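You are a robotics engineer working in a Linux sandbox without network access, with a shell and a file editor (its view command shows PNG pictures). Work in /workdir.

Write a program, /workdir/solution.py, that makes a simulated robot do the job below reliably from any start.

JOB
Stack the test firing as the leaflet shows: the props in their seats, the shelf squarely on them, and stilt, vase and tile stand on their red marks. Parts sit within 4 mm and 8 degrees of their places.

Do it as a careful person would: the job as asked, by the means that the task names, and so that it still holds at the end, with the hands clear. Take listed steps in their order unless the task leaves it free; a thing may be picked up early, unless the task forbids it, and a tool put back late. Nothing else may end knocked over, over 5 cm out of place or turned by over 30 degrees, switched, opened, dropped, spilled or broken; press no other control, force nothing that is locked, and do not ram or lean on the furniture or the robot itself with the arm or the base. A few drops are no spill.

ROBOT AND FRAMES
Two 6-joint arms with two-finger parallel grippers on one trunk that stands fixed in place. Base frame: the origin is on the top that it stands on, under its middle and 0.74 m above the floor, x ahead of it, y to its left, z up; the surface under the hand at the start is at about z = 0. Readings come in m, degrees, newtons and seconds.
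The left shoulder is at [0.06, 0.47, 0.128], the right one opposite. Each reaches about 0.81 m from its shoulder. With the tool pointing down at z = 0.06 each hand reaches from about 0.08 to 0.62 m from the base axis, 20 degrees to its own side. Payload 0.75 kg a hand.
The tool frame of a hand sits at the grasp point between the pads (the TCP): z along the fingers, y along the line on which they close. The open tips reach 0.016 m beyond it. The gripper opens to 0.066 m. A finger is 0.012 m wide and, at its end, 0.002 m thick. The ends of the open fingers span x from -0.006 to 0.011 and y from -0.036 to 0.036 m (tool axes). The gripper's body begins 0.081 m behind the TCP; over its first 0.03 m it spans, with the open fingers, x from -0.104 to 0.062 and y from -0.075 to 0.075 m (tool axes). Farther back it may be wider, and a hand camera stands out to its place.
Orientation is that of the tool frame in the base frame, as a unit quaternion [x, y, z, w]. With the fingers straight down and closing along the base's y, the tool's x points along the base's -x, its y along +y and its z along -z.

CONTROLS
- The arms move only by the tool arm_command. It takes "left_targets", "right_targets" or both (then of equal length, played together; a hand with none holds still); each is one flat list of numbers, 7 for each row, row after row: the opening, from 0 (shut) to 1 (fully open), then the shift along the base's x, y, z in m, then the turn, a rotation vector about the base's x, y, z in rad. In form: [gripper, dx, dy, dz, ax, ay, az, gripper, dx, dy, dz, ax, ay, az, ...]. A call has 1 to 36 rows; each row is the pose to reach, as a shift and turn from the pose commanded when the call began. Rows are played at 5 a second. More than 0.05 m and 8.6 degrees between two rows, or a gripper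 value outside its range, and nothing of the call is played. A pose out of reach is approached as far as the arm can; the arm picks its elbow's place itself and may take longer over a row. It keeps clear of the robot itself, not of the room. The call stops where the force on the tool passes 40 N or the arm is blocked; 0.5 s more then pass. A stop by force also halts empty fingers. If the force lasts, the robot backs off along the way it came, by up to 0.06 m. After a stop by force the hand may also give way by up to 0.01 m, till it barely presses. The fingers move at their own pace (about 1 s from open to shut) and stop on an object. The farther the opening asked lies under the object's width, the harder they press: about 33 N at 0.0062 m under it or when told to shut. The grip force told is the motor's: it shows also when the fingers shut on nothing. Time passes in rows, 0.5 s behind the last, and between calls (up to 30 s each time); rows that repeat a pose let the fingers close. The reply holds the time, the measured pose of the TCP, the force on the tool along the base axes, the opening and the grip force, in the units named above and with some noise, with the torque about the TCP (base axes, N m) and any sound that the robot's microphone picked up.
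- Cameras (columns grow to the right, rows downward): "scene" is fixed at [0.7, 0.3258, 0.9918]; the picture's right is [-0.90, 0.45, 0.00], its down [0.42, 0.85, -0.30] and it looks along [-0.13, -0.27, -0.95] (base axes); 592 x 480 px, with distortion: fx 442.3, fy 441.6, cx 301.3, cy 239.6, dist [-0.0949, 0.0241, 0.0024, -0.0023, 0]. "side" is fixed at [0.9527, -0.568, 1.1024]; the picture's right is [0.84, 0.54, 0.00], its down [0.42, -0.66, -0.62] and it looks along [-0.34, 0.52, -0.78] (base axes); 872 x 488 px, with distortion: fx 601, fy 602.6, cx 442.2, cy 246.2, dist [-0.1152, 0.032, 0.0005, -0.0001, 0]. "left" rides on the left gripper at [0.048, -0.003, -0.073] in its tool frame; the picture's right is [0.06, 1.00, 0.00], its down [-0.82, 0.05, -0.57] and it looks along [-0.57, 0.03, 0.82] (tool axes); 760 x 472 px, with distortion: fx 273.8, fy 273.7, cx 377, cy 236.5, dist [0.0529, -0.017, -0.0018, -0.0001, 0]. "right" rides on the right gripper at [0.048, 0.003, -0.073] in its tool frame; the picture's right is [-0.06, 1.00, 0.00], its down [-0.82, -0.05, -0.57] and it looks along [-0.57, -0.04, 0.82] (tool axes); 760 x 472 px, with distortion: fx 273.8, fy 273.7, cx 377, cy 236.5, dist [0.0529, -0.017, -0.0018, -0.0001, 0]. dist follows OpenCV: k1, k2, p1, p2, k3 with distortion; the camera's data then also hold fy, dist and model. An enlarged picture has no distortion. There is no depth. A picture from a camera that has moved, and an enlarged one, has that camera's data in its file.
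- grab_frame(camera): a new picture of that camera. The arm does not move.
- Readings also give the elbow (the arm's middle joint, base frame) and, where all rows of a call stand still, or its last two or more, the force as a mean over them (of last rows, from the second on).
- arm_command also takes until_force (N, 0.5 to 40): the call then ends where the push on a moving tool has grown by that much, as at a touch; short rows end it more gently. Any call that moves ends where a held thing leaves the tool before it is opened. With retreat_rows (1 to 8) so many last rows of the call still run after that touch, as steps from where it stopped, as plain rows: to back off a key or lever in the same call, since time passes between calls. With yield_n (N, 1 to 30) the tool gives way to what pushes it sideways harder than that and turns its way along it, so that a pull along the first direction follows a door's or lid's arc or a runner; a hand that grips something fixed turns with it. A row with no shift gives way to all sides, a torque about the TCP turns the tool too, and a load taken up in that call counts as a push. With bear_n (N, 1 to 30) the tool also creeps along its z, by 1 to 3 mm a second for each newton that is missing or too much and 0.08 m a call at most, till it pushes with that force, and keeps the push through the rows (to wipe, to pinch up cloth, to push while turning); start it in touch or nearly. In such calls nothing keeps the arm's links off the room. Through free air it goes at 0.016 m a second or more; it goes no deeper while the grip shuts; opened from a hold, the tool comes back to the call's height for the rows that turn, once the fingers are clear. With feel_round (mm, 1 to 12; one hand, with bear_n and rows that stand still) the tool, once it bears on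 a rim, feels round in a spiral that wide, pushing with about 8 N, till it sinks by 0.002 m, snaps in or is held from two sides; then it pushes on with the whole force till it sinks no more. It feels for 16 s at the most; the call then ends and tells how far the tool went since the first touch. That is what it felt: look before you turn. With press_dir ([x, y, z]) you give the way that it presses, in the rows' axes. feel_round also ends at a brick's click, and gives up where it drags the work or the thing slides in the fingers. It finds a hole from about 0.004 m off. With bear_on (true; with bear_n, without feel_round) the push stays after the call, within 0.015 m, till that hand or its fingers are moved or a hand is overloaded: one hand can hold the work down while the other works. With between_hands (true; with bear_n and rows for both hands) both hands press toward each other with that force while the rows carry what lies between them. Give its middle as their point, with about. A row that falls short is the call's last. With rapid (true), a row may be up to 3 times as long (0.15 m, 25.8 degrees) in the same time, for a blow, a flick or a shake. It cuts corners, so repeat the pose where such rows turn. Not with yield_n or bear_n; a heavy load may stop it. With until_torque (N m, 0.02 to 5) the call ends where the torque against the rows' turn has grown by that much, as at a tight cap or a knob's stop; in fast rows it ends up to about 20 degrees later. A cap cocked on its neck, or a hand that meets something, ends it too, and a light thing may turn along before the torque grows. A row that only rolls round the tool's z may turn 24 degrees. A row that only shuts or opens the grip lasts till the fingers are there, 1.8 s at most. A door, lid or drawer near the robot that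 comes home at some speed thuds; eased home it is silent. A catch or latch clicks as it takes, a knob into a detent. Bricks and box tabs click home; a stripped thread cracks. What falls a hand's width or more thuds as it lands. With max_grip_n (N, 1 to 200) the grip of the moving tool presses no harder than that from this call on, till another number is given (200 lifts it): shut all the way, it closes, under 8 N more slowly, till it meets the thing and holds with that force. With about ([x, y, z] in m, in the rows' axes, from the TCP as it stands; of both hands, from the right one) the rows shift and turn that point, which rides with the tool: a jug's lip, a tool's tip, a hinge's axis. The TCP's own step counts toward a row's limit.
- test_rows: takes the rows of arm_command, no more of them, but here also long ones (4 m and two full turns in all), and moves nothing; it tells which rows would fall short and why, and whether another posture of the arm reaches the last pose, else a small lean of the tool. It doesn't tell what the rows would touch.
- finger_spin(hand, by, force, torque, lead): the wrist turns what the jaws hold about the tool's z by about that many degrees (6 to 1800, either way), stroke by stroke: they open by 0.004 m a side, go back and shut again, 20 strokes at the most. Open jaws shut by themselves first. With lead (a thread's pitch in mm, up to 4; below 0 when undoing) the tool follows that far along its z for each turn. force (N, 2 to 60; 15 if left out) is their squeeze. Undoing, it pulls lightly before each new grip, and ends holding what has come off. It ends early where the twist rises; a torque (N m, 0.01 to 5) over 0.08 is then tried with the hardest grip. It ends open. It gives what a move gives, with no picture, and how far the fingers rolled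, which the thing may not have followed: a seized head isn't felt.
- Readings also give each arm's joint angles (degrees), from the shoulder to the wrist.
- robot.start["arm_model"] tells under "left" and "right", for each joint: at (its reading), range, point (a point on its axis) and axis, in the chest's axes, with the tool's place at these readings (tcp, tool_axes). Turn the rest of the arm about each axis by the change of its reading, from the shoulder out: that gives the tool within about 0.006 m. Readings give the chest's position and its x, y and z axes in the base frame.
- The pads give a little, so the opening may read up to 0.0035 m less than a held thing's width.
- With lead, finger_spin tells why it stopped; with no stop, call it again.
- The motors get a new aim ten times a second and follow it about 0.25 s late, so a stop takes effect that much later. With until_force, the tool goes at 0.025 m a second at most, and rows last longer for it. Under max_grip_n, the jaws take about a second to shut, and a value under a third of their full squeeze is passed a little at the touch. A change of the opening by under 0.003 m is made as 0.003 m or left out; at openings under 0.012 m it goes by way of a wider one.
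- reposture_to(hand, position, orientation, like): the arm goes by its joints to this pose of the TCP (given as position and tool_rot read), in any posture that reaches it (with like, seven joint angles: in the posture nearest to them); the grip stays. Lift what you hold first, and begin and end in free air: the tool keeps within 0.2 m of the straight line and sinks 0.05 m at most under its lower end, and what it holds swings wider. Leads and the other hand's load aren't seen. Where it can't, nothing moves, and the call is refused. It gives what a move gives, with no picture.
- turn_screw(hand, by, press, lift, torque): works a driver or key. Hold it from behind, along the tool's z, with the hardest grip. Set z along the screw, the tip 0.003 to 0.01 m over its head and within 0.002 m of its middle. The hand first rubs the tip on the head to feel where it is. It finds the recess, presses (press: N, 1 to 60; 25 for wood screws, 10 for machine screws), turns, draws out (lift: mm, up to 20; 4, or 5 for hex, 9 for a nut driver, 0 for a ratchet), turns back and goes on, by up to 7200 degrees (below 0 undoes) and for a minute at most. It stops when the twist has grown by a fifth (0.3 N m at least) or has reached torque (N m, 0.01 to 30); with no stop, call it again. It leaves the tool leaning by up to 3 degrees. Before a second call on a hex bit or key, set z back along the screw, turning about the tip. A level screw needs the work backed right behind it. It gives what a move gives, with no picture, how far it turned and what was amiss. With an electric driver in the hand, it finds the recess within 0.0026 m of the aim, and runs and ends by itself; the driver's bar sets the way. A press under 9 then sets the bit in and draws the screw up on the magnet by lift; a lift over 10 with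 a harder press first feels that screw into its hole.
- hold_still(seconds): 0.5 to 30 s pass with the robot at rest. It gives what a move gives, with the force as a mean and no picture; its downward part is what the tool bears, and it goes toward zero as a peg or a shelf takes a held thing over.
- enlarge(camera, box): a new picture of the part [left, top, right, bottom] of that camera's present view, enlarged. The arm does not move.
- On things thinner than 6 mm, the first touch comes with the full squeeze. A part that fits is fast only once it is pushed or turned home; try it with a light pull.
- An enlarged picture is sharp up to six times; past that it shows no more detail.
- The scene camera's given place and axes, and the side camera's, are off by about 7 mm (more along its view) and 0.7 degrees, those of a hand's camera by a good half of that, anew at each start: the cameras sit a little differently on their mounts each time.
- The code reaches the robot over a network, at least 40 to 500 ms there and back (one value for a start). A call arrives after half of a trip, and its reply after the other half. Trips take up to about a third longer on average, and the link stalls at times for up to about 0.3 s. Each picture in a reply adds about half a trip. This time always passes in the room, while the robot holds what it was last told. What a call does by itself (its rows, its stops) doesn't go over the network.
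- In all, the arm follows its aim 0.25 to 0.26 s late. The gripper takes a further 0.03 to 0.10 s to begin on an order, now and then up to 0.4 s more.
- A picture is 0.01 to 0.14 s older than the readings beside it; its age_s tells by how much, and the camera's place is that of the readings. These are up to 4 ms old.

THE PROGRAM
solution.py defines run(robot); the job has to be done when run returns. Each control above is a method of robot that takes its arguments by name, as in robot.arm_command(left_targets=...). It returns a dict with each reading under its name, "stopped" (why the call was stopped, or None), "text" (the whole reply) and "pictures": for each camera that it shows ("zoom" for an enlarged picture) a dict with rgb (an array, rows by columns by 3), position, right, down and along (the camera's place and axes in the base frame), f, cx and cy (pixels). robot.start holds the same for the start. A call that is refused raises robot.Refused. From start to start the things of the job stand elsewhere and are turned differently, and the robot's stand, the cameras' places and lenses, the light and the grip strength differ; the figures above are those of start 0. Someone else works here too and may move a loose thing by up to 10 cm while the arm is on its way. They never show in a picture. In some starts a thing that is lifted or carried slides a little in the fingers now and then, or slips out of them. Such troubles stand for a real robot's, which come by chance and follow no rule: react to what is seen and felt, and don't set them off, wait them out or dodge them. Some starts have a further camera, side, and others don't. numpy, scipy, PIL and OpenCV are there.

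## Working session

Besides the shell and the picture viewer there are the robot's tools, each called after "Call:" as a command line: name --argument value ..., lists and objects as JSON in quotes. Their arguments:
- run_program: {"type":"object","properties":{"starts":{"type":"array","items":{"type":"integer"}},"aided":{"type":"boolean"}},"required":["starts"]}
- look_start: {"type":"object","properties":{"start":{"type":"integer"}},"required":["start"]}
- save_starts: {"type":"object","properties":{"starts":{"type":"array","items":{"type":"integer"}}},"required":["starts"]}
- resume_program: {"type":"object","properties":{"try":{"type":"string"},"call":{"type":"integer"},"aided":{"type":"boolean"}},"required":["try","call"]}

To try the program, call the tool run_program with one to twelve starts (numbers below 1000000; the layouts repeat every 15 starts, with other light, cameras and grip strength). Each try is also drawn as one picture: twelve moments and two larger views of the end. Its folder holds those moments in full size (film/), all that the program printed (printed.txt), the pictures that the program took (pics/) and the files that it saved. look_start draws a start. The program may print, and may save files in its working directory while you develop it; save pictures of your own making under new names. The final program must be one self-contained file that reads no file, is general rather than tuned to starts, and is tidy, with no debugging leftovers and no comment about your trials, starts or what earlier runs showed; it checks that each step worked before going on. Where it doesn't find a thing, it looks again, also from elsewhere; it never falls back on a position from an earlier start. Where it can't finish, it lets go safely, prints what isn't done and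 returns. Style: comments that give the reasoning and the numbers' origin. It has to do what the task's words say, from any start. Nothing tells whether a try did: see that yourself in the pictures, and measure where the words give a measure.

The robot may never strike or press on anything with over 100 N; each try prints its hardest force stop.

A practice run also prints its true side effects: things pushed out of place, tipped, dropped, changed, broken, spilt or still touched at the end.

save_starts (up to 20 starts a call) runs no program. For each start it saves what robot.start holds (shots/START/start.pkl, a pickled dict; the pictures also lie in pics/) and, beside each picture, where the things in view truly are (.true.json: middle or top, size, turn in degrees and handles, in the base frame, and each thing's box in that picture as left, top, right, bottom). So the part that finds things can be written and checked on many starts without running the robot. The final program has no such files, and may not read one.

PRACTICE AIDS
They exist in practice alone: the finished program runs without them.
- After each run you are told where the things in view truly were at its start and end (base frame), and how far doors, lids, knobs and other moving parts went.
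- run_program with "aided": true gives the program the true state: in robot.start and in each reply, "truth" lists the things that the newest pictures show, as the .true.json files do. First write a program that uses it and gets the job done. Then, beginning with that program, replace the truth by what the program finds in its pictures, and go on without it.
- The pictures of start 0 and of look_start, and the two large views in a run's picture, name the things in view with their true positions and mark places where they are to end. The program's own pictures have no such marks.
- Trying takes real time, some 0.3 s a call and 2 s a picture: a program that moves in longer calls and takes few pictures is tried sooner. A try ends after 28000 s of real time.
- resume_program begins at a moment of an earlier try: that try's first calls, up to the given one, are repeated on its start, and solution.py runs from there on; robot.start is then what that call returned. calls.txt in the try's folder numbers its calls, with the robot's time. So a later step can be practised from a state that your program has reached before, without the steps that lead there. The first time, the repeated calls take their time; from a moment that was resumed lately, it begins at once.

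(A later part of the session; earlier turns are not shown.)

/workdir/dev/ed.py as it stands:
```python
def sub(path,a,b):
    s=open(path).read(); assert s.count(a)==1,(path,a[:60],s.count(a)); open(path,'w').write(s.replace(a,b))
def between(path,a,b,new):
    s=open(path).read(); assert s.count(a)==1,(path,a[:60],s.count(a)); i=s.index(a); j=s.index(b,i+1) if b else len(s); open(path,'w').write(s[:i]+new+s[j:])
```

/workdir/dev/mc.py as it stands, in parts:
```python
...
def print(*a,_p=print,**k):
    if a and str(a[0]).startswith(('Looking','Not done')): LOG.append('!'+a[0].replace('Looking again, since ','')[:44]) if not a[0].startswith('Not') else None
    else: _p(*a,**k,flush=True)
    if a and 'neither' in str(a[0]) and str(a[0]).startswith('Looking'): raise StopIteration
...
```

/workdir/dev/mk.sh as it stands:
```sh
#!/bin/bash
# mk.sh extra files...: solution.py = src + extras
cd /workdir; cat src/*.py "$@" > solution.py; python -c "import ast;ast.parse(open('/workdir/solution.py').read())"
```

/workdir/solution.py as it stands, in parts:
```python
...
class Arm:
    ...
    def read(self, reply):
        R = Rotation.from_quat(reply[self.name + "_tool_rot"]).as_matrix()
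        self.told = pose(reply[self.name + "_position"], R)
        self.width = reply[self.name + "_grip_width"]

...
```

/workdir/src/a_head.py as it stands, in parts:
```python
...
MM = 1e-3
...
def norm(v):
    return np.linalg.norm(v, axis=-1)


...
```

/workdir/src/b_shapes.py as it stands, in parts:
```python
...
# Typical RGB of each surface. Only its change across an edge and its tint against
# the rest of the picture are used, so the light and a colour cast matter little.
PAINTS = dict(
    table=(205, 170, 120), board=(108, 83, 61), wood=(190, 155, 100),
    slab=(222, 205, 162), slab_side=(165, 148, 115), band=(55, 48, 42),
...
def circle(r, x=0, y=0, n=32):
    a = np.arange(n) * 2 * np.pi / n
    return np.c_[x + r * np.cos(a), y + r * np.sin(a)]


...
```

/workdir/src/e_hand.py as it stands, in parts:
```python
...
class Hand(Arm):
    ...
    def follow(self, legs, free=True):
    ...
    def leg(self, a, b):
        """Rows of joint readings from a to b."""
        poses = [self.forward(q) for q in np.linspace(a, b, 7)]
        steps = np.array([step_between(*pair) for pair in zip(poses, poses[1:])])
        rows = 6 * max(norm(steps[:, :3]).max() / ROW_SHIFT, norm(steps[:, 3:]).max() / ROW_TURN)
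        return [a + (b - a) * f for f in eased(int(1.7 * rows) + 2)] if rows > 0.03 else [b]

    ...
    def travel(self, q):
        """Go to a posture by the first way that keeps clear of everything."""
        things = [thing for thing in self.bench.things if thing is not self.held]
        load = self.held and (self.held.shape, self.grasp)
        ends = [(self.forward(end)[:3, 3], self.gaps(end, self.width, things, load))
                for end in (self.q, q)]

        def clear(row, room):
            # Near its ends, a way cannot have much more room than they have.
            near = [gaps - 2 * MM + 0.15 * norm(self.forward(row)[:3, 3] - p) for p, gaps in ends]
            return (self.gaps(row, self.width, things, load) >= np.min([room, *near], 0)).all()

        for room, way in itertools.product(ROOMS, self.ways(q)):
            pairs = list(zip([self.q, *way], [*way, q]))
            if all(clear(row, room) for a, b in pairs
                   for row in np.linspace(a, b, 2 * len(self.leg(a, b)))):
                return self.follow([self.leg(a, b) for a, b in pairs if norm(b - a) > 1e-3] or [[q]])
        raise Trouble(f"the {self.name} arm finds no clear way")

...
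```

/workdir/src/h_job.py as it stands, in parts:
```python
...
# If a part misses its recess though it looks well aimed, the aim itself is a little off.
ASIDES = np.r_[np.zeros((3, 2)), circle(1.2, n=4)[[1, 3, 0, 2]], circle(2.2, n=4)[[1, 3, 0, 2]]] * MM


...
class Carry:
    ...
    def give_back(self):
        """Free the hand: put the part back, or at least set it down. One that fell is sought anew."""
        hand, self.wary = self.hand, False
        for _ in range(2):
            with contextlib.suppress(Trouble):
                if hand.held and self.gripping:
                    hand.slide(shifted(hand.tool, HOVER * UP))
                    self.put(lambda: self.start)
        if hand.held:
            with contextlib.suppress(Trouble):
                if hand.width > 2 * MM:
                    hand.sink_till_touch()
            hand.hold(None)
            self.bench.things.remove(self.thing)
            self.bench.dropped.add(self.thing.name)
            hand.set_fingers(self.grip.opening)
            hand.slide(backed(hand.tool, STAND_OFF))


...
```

```bash
cd /workdir; cat dev/truth.py dev/trace.py dev/sum.py; df -h /workdir | tail -1; du -sh runs
```

```text
import pickle,time
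np.set_printoptions(precision=2,suppress=True,linewidth=170)
U=np.r_[[MM]*3,[DEG]*3]
NAMES={'kiln prop':'prop','crown stilt':'stilt','glazed tea bowl':'bowl','slotted kiln shelf':'shelf','glazed bud vase':'vase','tile stand':'stand','dipped test tile':'tile','test firing leaflet':'leaflet','kiln floor slab':'slab','kiln ware board':'board'}
def truth_list(r):
    t=r.get('truth'); return t['things'] if isinstance(t,dict) else t
def truth_things(r):
    W=[Thing('table',pose())]; tiles=['blue tile','green tile']
    for t in sorted(truth_list(r),key=lambda t:-t['centre'][1]):
        n=NAMES[t['name']]; T=pose((*t['centre'][:2],t['foot_top_z'][0]),rot_z((t['yaw']-90)*DEG))
        if n=='tile': n=tiles.pop(0)
        if n=='leaflet': T=T@pose((0.0965,0,0),LEAFLET_SLANT)
        W.append(Thing(n,T,None if n in('leaflet','slab','board') else STANDING))
    return W
# development only: tracing
import traceback,zlib,sys
AIDED=[0]; LOG=[]; OUT=open('trace.txt','w')
def say(*a): print(*a,file=OUT,flush=True)
def _pack(p): return {**p,'rgb':cv2.imencode('.jpg',p['rgb'][...,::-1],[1,93])[1]}
class Spy:
    def __init__(s,r): s.r=r; s.start=r.start; s.Refused=r.Refused; s.last=r.start; s.n=0; s.t=0; s.truth=None; s.pics={}
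    def watch(s):
        old=s.__dict__.setdefault('old',{})
        for n in {t['name'] for t in s.truth}:
            now=[t for t in s.truth if t['name']==n]; seen=old.setdefault(n,[])
            for t in now:
                c=np.array(t['centre'])
                if not seen or min(norm(c-x) for x in seen)>0.003:
                    if s.t>20 and not (FOCUS[0] and FOCUS[0].rides and NAMES[n]==FOCUS[0].name.split()[-1]): say(f"  TRUE-MOVE {n} {c} yaw {t['yaw']} tilt {t['tilt']} t {s.t:.0f}")
                    seen.append(c)
    def __getattr__(s,k):
        f=getattr(s.r,k)
        def g(**kw):
            s.last=f(**kw); s.n+=1; s.t=s.last.get('time',s.t)
            s.pics.update(s.last.get('pictures') or {})
            if 'left_wrist_force' in s.last: s.read=s.last
            if s.last.get('truth'): s.truth=truth_list(s.last); s.watch()
            if s.last.get('stopped'): say('STOPPED',s.last['text'][:300])
            return s.last
        return g
def true_of(h,thing):
    spy=h.robot; s=[t for t in truth_list(spy.start) if t['name']=='kiln floor slab'][0]
    T=pose((*s['centre'][:2],0.012))@inv(h.bench.named('slab')[0].T)@thing.T; m=apply(T,thing.shape.middle)
    ts=[t for t in spy.truth or [] if NAMES[t['name']]==thing.name.split()[-1]]
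    if not ts: return ''
    t=min(ts,key=lambda t:norm(t['centre']-m))
    return f"e {((m-t['centre'])/MM).round(1)} {wrap(yaw_of(T)-(t['yaw']-90)*DEG,thing.shape.period or 1e-9)/DEG:.1f} tl {t.get('tilt')}"
GOAL=[None]
def extra(h):
    if not (h.held and GOAL[0]): return ''
    b=[t for t in h.bench.named('shelf','stand','stilt') if not t.rides and norm(t.p-GOAL[0]()[:3,3])<0.06]
    return f"off {(step_between(GOAL[0](),h.held.T)/U).round(1)}"+(f" B {true_of(h,max(b,key=lambda t:t.p[2]))}" if b else '')
_look=Hand.look
def look(h,*a,**k):
    st=dict(n=h.robot.n+1,hand=h.name,error=h.error.copy(),cov=h.error_cov.copy(),q=h.q.copy(),width=h.width,mount=h.mount,sought=h.bench.things.index(a[0]) if a else None,grasp=h.grasp,gs=h.grip_share,gripped=h.gripped,things=[(t.name,t.T.copy(),t.doubt,t.rides) for t in h.bench.things])
    before=h.tool; g0=h.grasp; t0=time.process_time(); fit=None
    try:
        fit=_look(h,*a,**k); return fit
    finally:
        st['pic']=_pack(h.robot.pics[h.name]); st['above']=_pack(h.robot.pics['zoom']) if k.get('from_above') else None; st['scam']=h.bench.camera; st['truth']=h.robot.truth; LOG.append(st)
        f=h.held or FOCUS[0]
        say(f"  look#{len(LOG)-1} t{h.robot.t:.0f} {h.name[0]} sh {fit.share if fit else 0:.2f}{' 2V %d %.2f'%fit.match(h.held,1) if fit and len(fit.views)>1 else ' 1V' if k.get('from_above') else ''} corr {step_between(before,h.tool)/U} cpu {time.process_time()-t0:.1f}",
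            f"| {f.name} {f.points} {f.share:.2f} {true_of(h,f) if AIDED[0] else ''}" if f else '', extra(h) if AIDED[0] else '', f"DG {(step_between(g0,h.grasp)/U).round(1)}" if h.held and size_of(step_between(g0,h.grasp))>1.2*MM else '',
            'LOW '+' '.join(f'{t.name}:{t.points}:{t.share:.2f}' for t in low) if (low:=[t for t in h.bench.watched if t.points>=20 and t.share<0.45 and t.name!='leaflet' and not h.bench.covered(t)]) else '')
Hand.look=look; FOCUS=[None]
def traced(cls,name,text):
    f=getattr(cls,name)
    def g(s,*a,**k):
        pre=text(s,*a,**k)
        if isinstance(pre,str): say(pre)
        r=f(s,*a,**k)
        if callable(pre): say(pre())
        return r
    setattr(cls,name,g)
def force(h): return np.array(h.robot.read[h.name+'_wrist_force'])
traced(Hand,'slide',lambda h,T,*a,**k:(lambda d=step_between(h.tool,T)/U,g=h.grasp if h.held else pose():f"  slide {d[:3].round(1)} miss {(step_between(T@g,h.tool@g)/U).round(1)} Fz {force(h)[2]}"))
traced(Hand,'travel',lambda h,q,*a,**k:(lambda:f"  travel {h.name} {q/DEG} miss {step_between(h.forward(q),h.told)/U} w {h.width/MM:.1f} F {force(h)}"))
traced(Hand,'set_fingers',lambda h,w:(lambda T=h.told:f"  fingers {w/MM:.0f} -> {h.width/MM:.1f} moved {step_between(T,h.told)/U} F {force(h)}"))
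def _c(c,*a,**k):
    GOAL[0]=None; trip=c.trip; thing=FOCUS[0]=trip.thing; r=c.hand.robot
    return f"CARRY {thing.name} {trip.hand.name} cost {trip.cost:.1f} tilt {trip.grip.key[2]} w {trip.grip.width/MM:.0f} call {r.n} t {r.t:.0f}"
traced(Carry,'run',_c)
traced(Hand,'find_mount',lambda h:(lambda:f'  mount {h.name} {h.mount_share:.2f}'))
traced(Arm,'press',lambda h,by:(lambda z=h.told[2,3]:f'  press {(h.told[2,3]-z)/MM:.1f} Fz {force(h)[2]}'))
traced(Carry,'put',lambda c,goal,*a,**k:GOAL.__setitem__(0,goal) or f' PUT call {c.hand.robot.n}')
SC=[]
def _s(b):
    rec=dict(things=[(t.name,t.T.copy()) for t in b.things],camera=b.camera); t0=time.process_time()
    def after():
        rec.update(pic=_pack(b.robot.pics['scene']),zooms=[_pack(dict(rgb=v.picture.rgb,f=v.picture.f[0],cx=v.picture.centre[0],cy=v.picture.centre[1])) for _,v in b.zooms[:8]],truth=b.robot.truth,after=[(t.name,t.T.copy()) for t in b.things]); SC.append(rec)
        S=inv(b.named('slab')[0].T); old=rec['things']
        ch=[t for t in b.watched if not any(n==t.name and norm(T[:3,3]-t.p)<0.003 for n,T in old)]
        near=[t for t in b.named(*PARTS) if norm(apply(S,t.p)[:2])<0.1]
        return f"SURVEY#{len(SC)-1} cpu {time.process_time()-t0:.0f} z{len(b.zooms)} missing {b.missing} new {[t.name for t in ch] if len(old)>1 else ''} "+' '.join(f"{t.name[:5]}{(apply(S,t.p)[:2]/MM).round(1)}" for t in near)
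    return after
traced(Bench,'survey',_s)
_T=Trouble.__init__
def _t(s,*a): _T(s,*a); say('TROUBLE',*a)
Trouble.__init__=_t
_run=run
def run(robot):
    AIDED[0]='truth' in robot.start; spy=Spy(robot); t0=time.time()
    try: _run(spy)
    except Exception: traceback.print_exc(limit=-4,file=sys.stdout)
    finally:
        pickle.dump(LOG,open('looks.pkl','wb')); pickle.dump(SC,open('scenes.pkl','wb')); print(f'looks {len(LOG)} real {time.time()-t0:.0f} cpu {time.process_time():.0f}')
# summary of runs: true end errors (from the last survey's truth where aided), troubles, tries
import sys,re,glob,pickle,numpy as np
for d in sorted(sum((glob.glob(f'/workdir/runs/{a}*') for a in sys.argv[1:]),[]),key=lambda s:(s[:17],int(s.split('start')[1]))):
    try: T=open(d+'/trace.txt').read()
    except: continue
    parts=re.split(r'(?=CARRY )',T)[1:]; out=[]
    for p in parts:
        m=re.match(r'CARRY (\w+)(?: tile)? (\w)\w+ cost \S+ tilt (\S+)',p); put=p.split(' PUT')[1] if ' PUT' in p else ''
        out.append(f"{m[1][:5]}{m[2].upper()}{m[3]}:{len(re.findall('look#',put))}"+('v' if ' 2V' in put else '')+('!' if 'TROUBLE' in p else '')+('D' if 'DG' in p else ''))
    print(d.split('/')[-1],' '.join(out))
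    for l in re.findall(r'(?:TROUBLE|STOPPED|TRUE-MOVE).*',T): print('    ',l[:150])
/dev/vda        252G  9.1G   73G  12% /
7.4G	runs
```

```bash
cd /workdir; awk 'length>100 {print FILENAME": "FNR": "length}' src/*.py; dev/mk.sh; python - <<'E'
import ast,re,collections
src=open('/workdir/solution.py').read(); tree=ast.parse(src)
names=collections.Counter(re.findall(r'[A-Za-z_]\w*',re.sub(r'#.*','',src)))
defs=set()
for n in ast.walk(tree):
    if isinstance(n,(ast.FunctionDef,ast.ClassDef)): defs.add(n.name)
    if isinstance(n,ast.Name) and isinstance(n.ctx,ast.Store): defs.add(n.id)
    if isinstance(n,ast.Attribute) and isinstance(n.ctx,ast.Store): defs.add(n.attr)
    if isinstance(n,ast.arg): defs.add(n.arg)
print([d for d in defs if names[d]<2])
# paints unused
print([p for p in re.findall(r'(\w+)=\(\d+, \d+, \d+\)',src) if f'"{p}"' not in src])
# unused locals
for f in ast.walk(tree):
    if isinstance(f,ast.FunctionDef):
        st={n.id for n in ast.walk(f) if isinstance(n,ast.Name) and isinstance(n.ctx,ast.Store)}|{a.arg for a in f.args.args}
        ld={n.id for n in ast.walk(f) if isinstance(n,ast.Name) and isinstance(n.ctx,ast.Load)}
        u=st-ld-{'_','self'}
        if u: print(f.name,u)
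E
```

```text
src/e_hand.py: 270: 101
src/h_job.py: 9: 101
src/h_job.py: 191: 102
[]
['p', 'room']
```

```bash
cd /workdir; python3 - <<'E'
import sys; sys.path.insert(0,'dev')
from ed import *
sub('src/e_hand.py','''                return self.follow([self.leg(a, b) for a, b in pairs if norm(b - a) > 1e-3] or [[q]])
''','''                legs = [self.leg(a, b) for a, b in pairs if norm(b - a) > 1e-3]
                return self.follow(legs or [[q]])
''')
sub('src/h_job.py','''ASIDES = np.r_[np.zeros((3, 2)), circle(1.2, n=4)[[1, 3, 0, 2]], circle(2.2, n=4)[[1, 3, 0, 2]]] * MM
''','''WAYS_ASIDE = np.array([(0, 1), (0, -1), (1, 0), (-1, 0)])
ASIDES = np.r_[np.zeros((3, 2)), 1.2 * WAYS_ASIDE, 2.2 * WAYS_ASIDE] * MM
''')
sub('src/h_job.py','''"""Free the hand: put the part back, or at least set it down. One that fell is sought anew."""''','''"""Free the hand: put the part back, or at least down. One that fell is sought anew."""''')
sub('src/b_shapes.py','''# the rest of the picture are used, so the light and a colour cast matter little.
''','''# the rest of the picture are used, so the light and a colour cast matter little.
# The last one stands for whatever lies beyond the table.
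''')
E
dev/mk.sh dev/truth.py dev/trace.py; cp -r src bak/src_039
```

```text
(no output)
```

Call:
run_program --starts '[60,61,62,63,64,65,66,67,68,70,72,74]' --aided false

```text
start 60: the program ran to its end; ended at 906 s after 414 calls; force stops 0; side effects: none; picture: runs/039_start60/film.png
truly, at the start (base frame, m): kiln prop middle [0.54, -0.205, 0.044], turned 90.0 degrees; kiln prop middle [0.528, -0.143, 0.044], turned 90.0 degrees; kiln prop middle [0.54, -0.081, 0.044], turned 90.0 degrees; crown stilt middle [0.54, 0.25, 0.019], turned 90.0 degrees; glazed tea bowl middle [0.54, 0.345, 0.03], turned 90.0 degrees; slotted kiln shelf middle [0.4, 0.325, 0.047], turned 90.0 degrees; glazed bud vase middle [0.385, -0.2, 0.047], turned 90.0 degrees; tile stand middle [0.457, -0.11, 0.021], turned 90.0 degrees; dipped test tile middle [0.37, -0.06, 0.042], turned 90.0 degrees; dipped test tile middle [0.37, -0.12, 0.042], turned 90.0 degrees; test firing leaflet middle [0.181, 0.025, 0.133], turned 89.0 degrees; kiln floor slab middle [0.435, 0.09, 0.027], turned 90.0 degrees; kiln ware board middle [0.455, 0.09, 0.021], turned 90.0 degrees
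truly, at the end (base frame, m): kiln prop middle [0.477, 0.028, 0.07], turned 151.0 degrees; kiln prop middle [0.389, 0.09, 0.07], turned 180.0 degrees; kiln prop middle [0.478, 0.152, 0.07], turned 109.0 degrees; crown stilt middle [0.453, 0.09, 0.049], turned -30.0 degrees; glazed tea bowl middle [0.454, 0.09, 0.074], turned -17.0 degrees; slotted kiln shelf middle [0.435, 0.089, 0.107], turned 90.0 degrees; glazed bud vase middle [0.397, 0.089, 0.147], turned -10.0 degrees; tile stand middle [0.475, 0.089, 0.121], turned 90.0 degrees; dipped test tile middle [0.475, 0.071, 0.142], turned 90.0 degrees; dipped test tile middle [0.475, 0.107, 0.142], turned 91.0 degrees
Looking again, since the bowl is not where it was.
looks 102 real 1048 cpu 156

start 61: the program ran to its end; ended at 821 s after 402 calls; force stops 0; side effects: none; picture: runs/039_start61/film.png
truly, at the start (base frame, m): kiln prop middle [0.54, -0.205, 0.044], turned 90.0 degrees; kiln prop middle [0.528, -0.143, 0.044], turned 90.0 degrees; kiln prop middle [0.54, -0.081, 0.044], turned 90.0 degrees; crown stilt middle [0.54, 0.25, 0.019], turned 90.0 degrees; glazed tea bowl middle [0.54, 0.345, 0.03], turned 90.0 degrees; slotted kiln shelf middle [0.4, 0.325, 0.047], turned 90.0 degrees; glazed bud vase middle [0.385, -0.2, 0.047], turned 90.0 degrees; tile stand middle [0.457, -0.11, 0.021], turned 90.0 degrees; dipped test tile middle [0.37, -0.06, 0.042], turned 90.0 degrees; dipped test tile middle [0.37, -0.12, 0.042], turned 90.0 degrees; test firing leaflet middle [0.19, 0.134, 0.133], turned 88.0 degrees; kiln floor slab middle [0.435, 0.09, 0.027], turned 90.0 degrees; kiln ware board middle [0.455, 0.09, 0.021], turned 90.0 degrees
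truly, at the end (base frame, m): kiln prop middle [0.389, 0.09, 0.07], turned -159.0 degrees; kiln prop middle [0.478, 0.028, 0.07], turned 170.0 degrees; kiln prop middle [0.478, 0.152, 0.07], turned 120.0 degrees; crown stilt middle [0.454, 0.089, 0.049], turned -149.0 degrees; glazed tea bowl middle [0.455, 0.09, 0.074], turned 149.0 degrees; slotted kiln shelf middle [0.436, 0.09, 0.107], turned 90.0 degrees; glazed bud vase middle [0.4, 0.092, 0.147], turned -31.0 degrees; tile stand middle [0.477, 0.09, 0.121], turned 90.0 degrees; dipped test tile middle [0.477, 0.072, 0.142], turned 90.0 degrees; dipped test tile middle [0.476, 0.108, 0.142], turned 90.0 degrees
looks 99 real 1055 cpu 164

start 62: the program ran to its end; ended at 839 s after 404 calls; force stops 0; side effects: none; picture: runs/039_start62/film.png
truly, at the start (base frame, m): kiln prop middle [0.54, -0.205, 0.044], turned 90.0 degrees; kiln prop middle [0.528, -0.143, 0.044], turned 90.0 degrees; kiln prop middle [0.54, -0.081, 0.044], turned 90.0 degrees; crown stilt middle [0.54, 0.25, 0.019], turned 90.0 degrees; glazed tea bowl middle [0.54, 0.345, 0.03], turned 90.0 degrees; slotted kiln shelf middle [0.4, 0.325, 0.047], turned 90.0 degrees; glazed bud vase middle [0.385, -0.2, 0.047], turned 90.0 degrees; tile stand middle [0.457, -0.11, 0.021], turned 90.0 degrees; dipped test tile middle [0.37, -0.06, 0.042], turned 90.0 degrees; dipped test tile middle [0.37, -0.12, 0.042], turned 90.0 degrees; test firing leaflet middle [0.167, 0.078, 0.133], turned 93.0 degrees; kiln floor slab middle [0.435, 0.09, 0.027], turned 90.0 degrees; kiln ware board middle [0.455, 0.09, 0.021], turned 90.0 degrees
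truly, at the end (base frame, m): kiln prop middle [0.477, 0.028, 0.07], turned 129.0 degrees; kiln prop middle [0.388, 0.09, 0.07], turned 140.0 degrees; kiln prop middle [0.477, 0.153, 0.07], turned 90.0 degrees; crown stilt middle [0.454, 0.09, 0.049], turned 89.0 degrees; glazed tea bowl middle [0.454, 0.089, 0.074], turned -128.0 degrees; slotted kiln shelf middle [0.435, 0.089, 0.107], turned 90.0 degrees; glazed bud vase middle [0.398, 0.09, 0.147], turned 140.0 degrees; tile stand middle [0.475, 0.089, 0.121], turned 90.0 degrees; dipped test tile middle [0.475, 0.071, 0.142], turned 90.0 degrees; dipped test tile middle [0.475, 0.107, 0.142], turned 90.0 degrees
looks 98 real 974 cpu 138

start 63: the program ran to its end; ended at 793 s after 399 calls; force stops 0; side effects: none; picture: runs/039_start63/film.png
truly, at the start (base frame, m): kiln prop middle [0.54, -0.205, 0.044], turned 90.0 degrees; kiln prop middle [0.528, -0.143, 0.044], turned 90.0 degrees; kiln prop middle [0.54, -0.081, 0.044], turned 90.0 degrees; crown stilt middle [0.54, 0.25, 0.019], turned 90.0 degrees; glazed tea bowl middle [0.54, 0.345, 0.03], turned 90.0 degrees; slotted kiln shelf middle [0.4, 0.325, 0.047], turned 90.0 degrees; glazed bud vase middle [0.385, -0.2, 0.047], turned 90.0 degrees; tile stand middle [0.457, -0.11, 0.021], turned 90.0 degrees; dipped test tile middle [0.37, -0.06, 0.042], turned 90.0 degrees; dipped test tile middle [0.37, -0.12, 0.042], turned 90.0 degrees; kiln floor slab middle [0.435, 0.09, 0.027], turned 90.0 degrees; test firing leaflet middle [0.167, 0.009, 0.133], turned 89.0 degrees; kiln ware board middle [0.455, 0.09, 0.021], turned 90.0 degrees
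truly, at the end (base frame, m): kiln prop middle [0.478, 0.028, 0.07], turned 60.0 degrees; kiln prop middle [0.388, 0.09, 0.07], turned 86.0 degrees; kiln prop middle [0.478, 0.152, 0.07], turned -53.0 degrees; crown stilt middle [0.454, 0.09, 0.049], turned -154.0 degrees; glazed tea bowl middle [0.454, 0.09, 0.074], turned 13.0 degrees; slotted kiln shelf middle [0.436, 0.09, 0.107], turned 90.0 degrees; glazed bud vase middle [0.399, 0.091, 0.147], turned 48.0 degrees; tile stand middle [0.476, 0.09, 0.121], turned 90.0 degrees; dipped test tile middle [0.476, 0.072, 0.142], turned 89.0 degrees; dipped test tile middle [0.476, 0.108, 0.142], turned 90.0 degrees
looks 101 real 1040 cpu 159

start 64: the program ran to its end; ended at 775 s after 404 calls; force stops 0; side effects: none; picture: runs/039_start64/film.png
truly, at the start (base frame, m): kiln prop middle [0.54, -0.205, 0.044], turned 90.0 degrees; kiln prop middle [0.528, -0.143, 0.044], turned 90.0 degrees; kiln prop middle [0.54, -0.081, 0.044], turned 90.0 degrees; crown stilt middle [0.54, 0.25, 0.019], turned 90.0 degrees; glazed tea bowl middle [0.54, 0.345, 0.03], turned 90.0 degrees; slotted kiln shelf middle [0.4, 0.325, 0.047], turned 90.0 degrees; glazed bud vase middle [0.385, -0.2, 0.047], turned 90.0 degrees; tile stand middle [0.457, -0.11, 0.021], turned 90.0 degrees; dipped test tile middle [0.37, -0.06, 0.042], turned 90.0 degrees; dipped test tile middle [0.37, -0.12, 0.042], turned 90.0 degrees; test firing leaflet middle [0.181, 0.018, 0.133], turned 94.0 degrees; kiln floor slab middle [0.435, 0.09, 0.027], turned 90.0 degrees; kiln ware board middle [0.455, 0.09, 0.021], turned 90.0 degrees
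truly, at the end (base frame, m): kiln prop middle [0.389, 0.09, 0.07], turned 140.0 degrees; kiln prop middle [0.477, 0.028, 0.07], turned 99.0 degrees; kiln prop middle [0.477, 0.152, 0.07], turned 50.0 degrees; crown stilt middle [0.453, 0.09, 0.049], turned -151.0 degrees; glazed tea bowl middle [0.454, 0.09, 0.074], turned 49.0 degrees; slotted kiln shelf middle [0.436, 0.09, 0.107], turned 90.0 degrees; glazed bud vase middle [0.399, 0.091, 0.147], turned -20.0 degrees; tile stand middle [0.477, 0.091, 0.121], turned 90.0 degrees; dipped test tile middle [0.477, 0.073, 0.142], turned 90.0 degrees; dipped test tile middle [0.476, 0.108, 0.142], turned 91.0 degrees
Looking again, since the stand is not where it was.
looks 100 real 952 cpu 132

start 65: the program ran to its end; ended at 905 s after 377 calls; force stops 0; side effects: none; picture: runs/039_start65/film.png
truly, at the start (base frame, m): kiln prop middle [0.54, -0.205, 0.044], turned 90.0 degrees; kiln prop middle [0.528, -0.143, 0.044], turned 90.0 degrees; kiln prop middle [0.54, -0.081, 0.044], turned 90.0 degrees; crown stilt middle [0.54, 0.25, 0.019], turned 90.0 degrees; glazed tea bowl middle [0.54, 0.345, 0.03], turned 90.0 degrees; slotted kiln shelf middle [0.4, 0.325, 0.047], turned 90.0 degrees; glazed bud vase middle [0.385, -0.2, 0.047], turned 90.0 degrees; tile stand middle [0.457, -0.11, 0.021], turned 90.0 degrees; dipped test tile middle [0.37, -0.06, 0.042], turned 90.0 degrees; dipped test tile middle [0.37, -0.12, 0.042], turned 90.0 degrees; test firing leaflet middle [0.168, 0.058, 0.133], turned 87.0 degrees; kiln floor slab middle [0.435, 0.09, 0.027], turned 90.0 degrees; kiln ware board middle [0.455, 0.09, 0.021], turned 90.0 degrees
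truly, at the end (base frame, m): kiln prop middle [0.389, 0.09, 0.07], turned 70.0 degrees; kiln prop middle [0.477, 0.029, 0.07], turned 59.0 degrees; kiln prop middle [0.477, 0.153, 0.07], turned -95.0 degrees; crown stilt middle [0.453, 0.089, 0.049], turned -28.0 degrees; glazed tea bowl middle [0.454, 0.089, 0.074], turned -119.0 degrees; slotted kiln shelf middle [0.435, 0.089, 0.107], turned 90.0 degrees; glazed bud vase middle [0.398, 0.09, 0.147], turned 50.0 degrees; tile stand middle [0.475, 0.089, 0.121], turned 90.0 degrees; dipped test tile middle [0.475, 0.072, 0.142], turned 91.0 degrees; dipped test tile middle [0.475, 0.108, 0.142], turned 91.0 degrees
looks 95 real 945 cpu 124

start 66: the program ran to its end; ended at 1007 s after 434 calls; force stops 0; side effects: none; picture: runs/039_start66/film.png
truly, at the start (base frame, m): kiln prop middle [0.54, -0.205, 0.044], turned 90.0 degrees; kiln prop middle [0.528, -0.143, 0.044], turned 90.0 degrees; kiln prop middle [0.54, -0.081, 0.044], turned 90.0 degrees; crown stilt middle [0.54, 0.25, 0.019], turned 90.0 degrees; glazed tea bowl middle [0.54, 0.345, 0.03], turned 90.0 degrees; slotted kiln shelf middle [0.4, 0.325, 0.047], turned 90.0 degrees; glazed bud vase middle [0.385, -0.2, 0.047], turned 90.0 degrees; tile stand middle [0.457, -0.11, 0.021], turned 90.0 degrees; dipped test tile middle [0.37, -0.06, 0.042], turned 90.0 degrees; dipped test tile middle [0.37, -0.12, 0.042], turned 90.0 degrees; test firing leaflet middle [0.174, 0.041, 0.133], turned 85.0 degrees; kiln floor slab middle [0.435, 0.09, 0.027], turned 90.0 degrees; kiln ware board middle [0.455, 0.09, 0.021], turned 90.0 degrees
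truly, at the end (base frame, m): kiln prop middle [0.388, 0.09, 0.07], turned 50.0 degrees; kiln prop middle [0.478, 0.028, 0.07], turned 40.0 degrees; kiln prop middle [0.477, 0.152, 0.07], turned -50.0 degrees; crown stilt middle [0.453, 0.09, 0.049], turned -29.0 degrees; glazed tea bowl middle [0.454, 0.09, 0.074], turned -160.0 degrees; slotted kiln shelf middle [0.436, 0.09, 0.107], turned 90.0 degrees; glazed bud vase middle [0.4, 0.09, 0.147], turned 30.0 degrees; tile stand middle [0.476, 0.091, 0.121], turned 91.0 degrees; dipped test tile middle [0.476, 0.074, 0.142], turned 91.0 degrees; dipped test tile middle [0.476, 0.11, 0.142], turned 91.0 degrees
looks 101 real 1296 cpu 256

start 67: the program ran to its end; ended at 1796 s after 766 calls; force stops 0; side effects: none; picture: runs/039_start67/film.png
truly, at the start (base frame, m): kiln prop middle [0.54, -0.205, 0.044], turned 90.0 degrees; kiln prop middle [0.528, -0.143, 0.044], turned 90.0 degrees; kiln prop middle [0.54, -0.081, 0.044], turned 90.0 degrees; crown stilt middle [0.54, 0.25, 0.019], turned 90.0 degrees; glazed tea bowl middle [0.54, 0.345, 0.03], turned 90.0 degrees; slotted kiln shelf middle [0.4, 0.325, 0.047], turned 90.0 degrees; glazed bud vase middle [0.385, -0.2, 0.047], turned 90.0 degrees; tile stand middle [0.457, -0.11, 0.021], turned 90.0 degrees; dipped test tile middle [0.37, -0.06, 0.042], turned 90.0 degrees; dipped test tile middle [0.37, -0.12, 0.042], turned 90.0 degrees; test firing leaflet middle [0.188, 0.105, 0.133], turned 90.0 degrees; kiln floor slab middle [0.435, 0.09, 0.027], turned 90.0 degrees; kiln ware board middle [0.455, 0.09, 0.021], turned 90.0 degrees
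truly, at the end (base frame, m): kiln prop middle [0.389, 0.091, 0.07], turned 151.0 degrees; kiln prop middle [0.478, 0.029, 0.07], turned 153.0 degrees; kiln prop middle [0.478, 0.152, 0.07], turned -110.0 degrees; crown stilt middle [0.453, 0.091, 0.049], turned 92.0 degrees; glazed tea bowl middle [0.453, 0.09, 0.074], turned -179.0 degrees; slotted kiln shelf middle [0.435, 0.09, 0.107], turned 90.0 degrees; glazed bud vase middle [0.399, 0.09, 0.147], turned 15.0 degrees; tile stand middle [0.476, 0.09, 0.121], turned 90.0 degrees; dipped test tile middle [0.37, -0.06, 0.042], turned 90.0 degrees; dipped test tile middle [0.37, -0.12, 0.042], turned 90.0 degrees
Looking again, since the right arm stopped: stopped in row 9 (right hand): the held thing left the tool; the commanded pose is now the measured one.
Looking again, since the stand is not where it was.
Looking again, since the stand is not where it was.
Looking again, since the stand is not where it was.
Looking again, since the stand is not where it was.
Looking again, since the stand is not where it was.
Looking again, since the stand is not where it was.
Looking again, since the stand is not where it was.
Not done: the stand on the shelf.
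Not done: the green tile on the stand.
Not done: the blue tile on the stand.
looks 149 real 2279 cpu 996

start 68: the program ran to its end; ended at 995 s after 459 calls; force stops 0; side effects: none; picture: runs/039_start68/film.png
truly, at the start (base frame, m): kiln prop middle [0.54, -0.205, 0.044], turned 90.0 degrees; kiln prop middle [0.528, -0.143, 0.044], turned 90.0 degrees; kiln prop middle [0.54, -0.081, 0.044], turned 90.0 degrees; crown stilt middle [0.54, 0.25, 0.019], turned 90.0 degrees; glazed tea bowl middle [0.54, 0.345, 0.03], turned 90.0 degrees; slotted kiln shelf middle [0.4, 0.325, 0.047], turned 90.0 degrees; glazed bud vase middle [0.385, -0.2, 0.047], turned 90.0 degrees; tile stand middle [0.457, -0.11, 0.021], turned 90.0 degrees; dipped test tile middle [0.37, -0.06, 0.042], turned 90.0 degrees; dipped test tile middle [0.37, -0.12, 0.042], turned 90.0 degrees; test firing leaflet middle [0.164, 0.157, 0.133], turned 91.0 degrees; kiln floor slab middle [0.435, 0.09, 0.027], turned 90.0 degrees; kiln ware board middle [0.455, 0.09, 0.021], turned 90.0 degrees
truly, at the end (base frame, m): kiln prop middle [0.478, 0.028, 0.07], turned 160.0 degrees; kiln prop middle [0.388, 0.091, 0.07], turned 170.0 degrees; kiln prop middle [0.478, 0.153, 0.07], turned 89.0 degrees; crown stilt middle [0.454, 0.09, 0.049], turned -30.0 degrees; glazed tea bowl middle [0.455, 0.089, 0.074], turned 41.0 degrees; slotted kiln shelf middle [0.436, 0.091, 0.107], turned 90.0 degrees; glazed bud vase middle [0.398, 0.092, 0.147], turned -10.0 degrees; tile stand middle [0.476, 0.092, 0.121], turned 90.0 degrees; dipped test tile middle [0.475, 0.074, 0.142], turned 90.0 degrees; dipped test tile middle [0.476, 0.11, 0.142], turned 90.0 degrees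; test firing leaflet middle [0.164, 0.157, 0.133], turned 91.0 degrees
looks 116 real 1356 cpu 268

start 70: the program ran to its end; ended at 864 s after 373 calls; force stops 0; side effects: none; picture: runs/039_start70/film.png
truly, at the start (base frame, m): kiln prop middle [0.54, -0.305, 0.044], turned 90.0 degrees; kiln prop middle [0.528, -0.243, 0.044], turned 90.0 degrees; kiln prop middle [0.54, -0.181, 0.044], turned 90.0 degrees; crown stilt middle [0.54, 0.15, 0.019], turned 90.0 degrees; glazed tea bowl middle [0.54, 0.245, 0.03], turned 90.0 degrees; slotted kiln shelf middle [0.4, 0.225, 0.047], turned 90.0 degrees; glazed bud vase middle [0.385, -0.3, 0.047], turned 90.0 degrees; tile stand middle [0.457, -0.21, 0.021], turned 90.0 degrees; dipped test tile middle [0.37, -0.16, 0.042], turned 90.0 degrees; dipped test tile middle [0.37, -0.22, 0.042], turned 90.0 degrees; test firing leaflet middle [0.186, 0.094, 0.133], turned 92.0 degrees; kiln floor slab middle [0.435, -0.01, 0.027], turned 90.0 degrees; kiln ware board middle [0.455, -0.01, 0.021], turned 90.0 degrees
truly, at the end (base frame, m): kiln prop middle [0.388, -0.009, 0.07], turned 120.0 degrees; kiln prop middle [0.477, -0.072, 0.07], turned 171.0 degrees; kiln prop middle [0.477, 0.052, 0.07], turned 141.0 degrees; crown stilt middle [0.453, -0.011, 0.049], turned 91.0 degrees; glazed tea bowl middle [0.454, -0.013, 0.074], turned 30.0 degrees; slotted kiln shelf middle [0.436, -0.01, 0.107], turned 90.0 degrees; glazed bud vase middle [0.399, -0.01, 0.147], turned -60.0 degrees; tile stand middle [0.476, -0.011, 0.121], turned 90.0 degrees; dipped test tile middle [0.476, -0.029, 0.142], turned 91.0 degrees; dipped test tile middle [0.476, 0.007, 0.142], turned 91.0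 degrees
looks 95 real 1061 cpu 169

start 72: the program ran to its end; ended at 882 s after 419 calls; force stops 0; side effects: none; picture: runs/039_start72/film.png
truly, at the start (base frame, m): kiln prop middle [0.54, -0.205, 0.044], turned 90.0 degrees; kiln prop middle [0.528, -0.143, 0.044], turned 90.0 degrees; kiln prop middle [0.54, -0.081, 0.044], turned 90.0 degrees; crown stilt middle [0.54, 0.25, 0.019], turned 90.0 degrees; glazed tea bowl middle [0.54, 0.345, 0.03], turned 90.0 degrees; slotted kiln shelf middle [0.4, 0.325, 0.047], turned 90.0 degrees; glazed bud vase middle [0.385, -0.2, 0.047], turned 90.0 degrees; tile stand middle [0.457, -0.11, 0.021], turned 90.0 degrees; dipped test tile middle [0.37, -0.06, 0.042], turned 90.0 degrees; dipped test tile middle [0.37, -0.12, 0.042], turned 90.0 degrees; test firing leaflet middle [0.176, 0.074, 0.133], turned 86.0 degrees; kiln floor slab middle [0.435, 0.09, 0.027], turned 90.0 degrees; kiln ware board middle [0.455, 0.09, 0.021], turned 90.0 degrees
truly, at the end (base frame, m): kiln prop middle [0.478, 0.029, 0.07], turned 50.0 degrees; kiln prop middle [0.388, 0.09, 0.07], turned 80.0 degrees; kiln prop middle [0.478, 0.152, 0.07], turned 70.0 degrees; crown stilt middle [0.453, 0.091, 0.049], turned -150.0 degrees; glazed tea bowl middle [0.452, 0.091, 0.074], turned 32.0 degrees; slotted kiln shelf middle [0.436, 0.09, 0.107], turned 90.0 degrees; glazed bud vase middle [0.398, 0.091, 0.147], turned 60.0 degrees; tile stand middle [0.476, 0.09, 0.121], turned 90.0 degrees; dipped test tile middle [0.476, 0.072, 0.142], turned 89.0 degrees; dipped test tile middle [0.476, 0.107, 0.142], turned 91.0 degrees
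looks 105 real 1073 cpu 159

start 74: the program ran to its end; ended at 844 s after 399 calls; force stops 0; side effects: none; picture: runs/039_start74/film.png
truly, at the start (base frame, m): kiln prop middle [0.54, -0.205, 0.044], turned 90.0 degrees; kiln prop middle [0.528, -0.143, 0.044], turned 90.0 degrees; kiln prop middle [0.54, -0.081, 0.044], turned 90.0 degrees; crown stilt middle [0.54, 0.25, 0.019], turned 90.0 degrees; glazed tea bowl middle [0.54, 0.345, 0.03], turned 90.0 degrees; slotted kiln shelf middle [0.4, 0.325, 0.047], turned 90.0 degrees; glazed bud vase middle [0.385, -0.2, 0.047], turned 90.0 degrees; tile stand middle [0.457, -0.11, 0.021], turned 90.0 degrees; dipped test tile middle [0.37, -0.06, 0.042], turned 90.0 degrees; dipped test tile middle [0.37, -0.12, 0.042], turned 90.0 degrees; test firing leaflet middle [0.193, 0.155, 0.133], turned 88.0 degrees; kiln floor slab middle [0.435, 0.09, 0.027], turned 90.0 degrees; kiln ware board middle [0.455, 0.09, 0.021], turned 90.0 degrees
truly, at the end (base frame, m): kiln prop middle [0.477, 0.028, 0.07], turned 160.0 degrees; kiln prop middle [0.388, 0.09, 0.07], turned 170.0 degrees; kiln prop middle [0.477, 0.152, 0.07], turned 48.0 degrees; crown stilt middle [0.453, 0.09, 0.049], turned -29.0 degrees; glazed tea bowl middle [0.455, 0.089, 0.074], turned 101.0 degrees; slotted kiln shelf middle [0.436, 0.09, 0.107], turned 90.0 degrees; glazed bud vase middle [0.4, 0.09, 0.147], turned 163.0 degrees; tile stand middle [0.477, 0.089, 0.121], turned 90.0 degrees; dipped test tile middle [0.477, 0.071, 0.142], turned 89.0 degrees; dipped test tile middle [0.477, 0.107, 0.142], turned 90.0 degrees; test firing leaflet middle [0.193, 0.155, 0.133], turned 88.0 degrees
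Looking again, since the vase is not where it was.
looks 98 real 1093 cpu 179
```

```bash
cd /workdir; python dev/sum.py 039; grep -n -E "CARRY|SURVEY|TROUBLE" runs/039_start67/trace.txt | cut -c1-260 | sed -n 14,60p
```

```text
039_start60 stiltL0:6v bowlL-10:0! bowlL10:4 propR20:4v propL-10:5v propR30:6v propR30:5vD shelfL10:4v vaseR40:6v standR50:4v greenL30:6v blueR60:6v
     TROUBLE the bowl is not where it was
039_start61 stiltL-10:4v bowlL-10:7v propR20:4 propL-10:5v propR30:5v propR30:5v shelfL10:4v vaseR40:4v standR50:4v greenR70:5v blueR60:6v
039_start62 stiltL0:4 bowlL0:4vD propR20:4v propL10:7 propR30:5v propR30:5v shelfL0:4v vaseR40:5v standR50:4v greenL30:6v blueR60:5v
039_start63 stiltL0:6 bowlL-10:4v propR20:4 propL0:5 propR30:6v propR30:5 shelfL10:4v vaseR40:4v standR50:8v greenL30:5v blueR60:5v
039_start64 stiltL0:4 bowlL10:4v propR20:4 propL10:5 propR30:5v propR30:5vD shelfL10:4v vaseR40:6v standR50:0! standR60:5v greenL30:5v blueR60:6v
     TROUBLE the stand is not where it was
039_start65 stiltL0:4 bowlL-10:4 propR20:4D propL0:5 propR30:5 propR30:5 shelfL10:4vD vaseR40:4v standR50:4v greenL30:6 blueR60:5v
039_start66 stiltL0:4 bowlL-10:4v propR20:4 propL0:5 propR30:5v propR30:6 shelfL10:4v vaseR40:7v standR50:4v greenL30:8 blueR50:5v
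039_start67 stiltL0:4 bowlL0:4v propR20:4 propL0:5 propR30:5vD propR30:7D shelfL0:4vD vaseR40:10v standR50:0! standR-60:14 standL-10:0! standL-10:0! standL10:0! standL10:14 standL10:0! standL-20:0! standL20:0! standL-10:0!
     STOPPED time: 707.6
     TROUBLE the right arm stopped: stopped in row 9 (right hand): the held thing left the tool; the commanded pose is now the measured one
     TROUBLE the stand is not where it was
     TROUBLE the stand is not where it was
     TROUBLE the stand is not where it was
     TROUBLE the stand is not where it was
     TROUBLE the stand is not where it was
     TROUBLE the stand is not where it was
     TROUBLE the stand is not where it was
039_start68 stiltL-10:4 bowlL-10:5 propR20:5v propL-10:5v propR30:5v propR30:5v shelfL10:4v vaseR40:6v standR50:4v greenR70:19v blueR60:8v
039_start70 stiltL20:4v bowlL-20:4v propR40:5v propR-10:5v propR-10:7vD shelfL30:4v vaseR-20:6v standR-30:4v greenR40:7vD blueR-30:6v
039_start72 stiltL0:4 bowlL-10:4v propR20:4 propL10:5 propR30:6v propR30:5 shelfL10:4v vaseR40:6v standR50:7v greenL30:9v blueR60:6vD
039_start74 stiltL-10:4v bowlL20:4 propR20:4 propL20:5D propR30:6v propR30:5v shelfL-10:4v vaseR40:0! vaseR30:4v standR50:4v greenR70:5v blueR60:6v
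     TROUBLE the vase is not where it was
177:CARRY shelf left cost 0.0 tilt 0 w 24 call 238 t 520
200:SURVEY#7 cpu 1 z2 missing [] new [] prop[43.1 62. ] prop[ 42.9 -61.5] prop[-45.9   0.4] shelf[ 0.3 -0. ] bowl[18.4 -0.5] stilt[18.2  0.1]
201:CARRY vase right cost 0.8 tilt 40 w 53 call 268 t 579
241:SURVEY#8 cpu 1 z1 missing [] new [] vase[-35.9  -0.3] prop[43.1 62. ] prop[ 42.9 -61.5] prop[-45.9   0.4] shelf[0.3 0. ] bowl[18.4 -0.5] stilt[18.2  0.1]
242:CARRY stand right cost 3.8 tilt 50 w 26 call 320 t 675
265:TROUBLE the right arm stopped: stopped in row 9 (right hand): the held thing left the tool; the commanded pose is now the measured one
269:SURVEY#9 cpu 84 z29 missing [] new ['stand'] vase[-35.9  -0.3] prop[43.1 62. ] prop[ 42.9 -61.5] prop[-45.9   0.4] shelf[ 0.3 -0. ] bowl[18.4 -0.5] stilt[18.2  0.1]
270:CARRY stand right cost 0.8 tilt -60 w 26 call 368 t 720
300:SURVEY#10 cpu 85 z26 missing ['stand'] new [] vase[-35.8  -0.5] prop[43.1 62. ] prop[ 42.9 -61.5] prop[-45.9   0.4] shelf[0.3 0. ] bowl[18.4 -0.5] stilt[18.2  0.1]
319:CARRY stand left cost 0.9 tilt -10 w 26 call 450 t 1006
323:TROUBLE the stand is not where it was
325:SURVEY#11 cpu 0 z1 missing [] new [] vase[-35.9  -0.3] prop[43.1 62. ] prop[ 42.9 -61.5] prop[-45.9   0.4] shelf[0.3 0. ] bowl[18.4 -0.5] stilt[18.2  0.1] stand[40.1 19.8]
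326:CARRY stand left cost 1.0 tilt -10 w 26 call 459 t 1028
330:TROUBLE the stand is not where it was
332:SURVEY#12 cpu 1 z1 missing [] new [] vase[-35.9  -0.4] prop[43.1 62. ] prop[ 42.9 -61.5] prop[-45.9   0.4] shelf[0.3 0. ] bowl[18.4 -0.5] stilt[18.2  0.1] stand[40.1 19.8]
333:CARRY stand left cost 1.0 tilt 10 w 26 call 466 t 1048
337:TROUBLE the stand is not where it was
339:SURVEY#13 cpu 0 z1 missing [] new [] vase[-35.9  -0.5] prop[43.1 62. ] prop[ 42.9 -61.5] prop[-45.9   0.4] shelf[0.3 0. ] bowl[18.4 -0.5] stilt[18.2  0.1] stand[40.1 19.7]
340:CARRY stand left cost 1.1 tilt 10 w 26 call 475 t 1070
371:SURVEY#14 cpu 86 z27 missing ['stand'] new [] vase[-35.9  -0.4] prop[43.1 62. ] prop[ 42.9 -61.5] prop[-45.9   0.4] shelf[ 0.3 -0. ] bowl[18.4 -0.5] stilt[18.2  0.1]
390:CARRY stand left cost 1.1 tilt 10 w 26 call 559 t 1279
398:TROUBLE the stand is not where it was
402:SURVEY#15 cpu 87 z27 missing ['stand'] new [] vase[-35.9  -0.4] prop[43.1 62. ] prop[ 42.9 -61.5] prop[-45.9   0.4] shelf[ 0.3 -0. ] bowl[18.4 -0.5] stilt[18.2  0.1]
421:CARRY stand left cost 1.3 tilt -20 w 26 call 619 t 1444
427:TROUBLE the stand is not where it was
431:SURVEY#16 cpu 90 z27 missing ['stand'] new [] vase[-35.9  -0.4] prop[43.1 62. ] prop[ 42.9 -61.5] prop[-45.9   0.4] shelf[0.3 0. ] bowl[18.4 -0.5] stilt[18.2  0.1]
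450:CARRY stand left cost 1.4 tilt 20 w 26 call 677 t 1603
454:TROUBLE the stand is not where it was
456:SURVEY#17 cpu 89 z27 missing ['stand'] new [] vase[-35.9  -0.3] prop[43.1 62. ] prop[ 42.9 -61.5] prop[-45.9   0.4] shelf[0.3 0. ] bowl[18.4 -0.5] stilt[18.2  0.1]
475:CARRY stand left cost 1.4 tilt -10 w 26 call 731 t 1756
479:TROUBLE the stand is not where it was
481:SURVEY#18 cpu 86 z27 missing ['stand'] new [] vase[-35.9  -0.4] prop[43.1 62. ] prop[ 42.9 -61.5] prop[-45.9   0.4] shelf[ 0.3 -0. ] bowl[18.4 -0.5] stilt[18.2  0.1]
```

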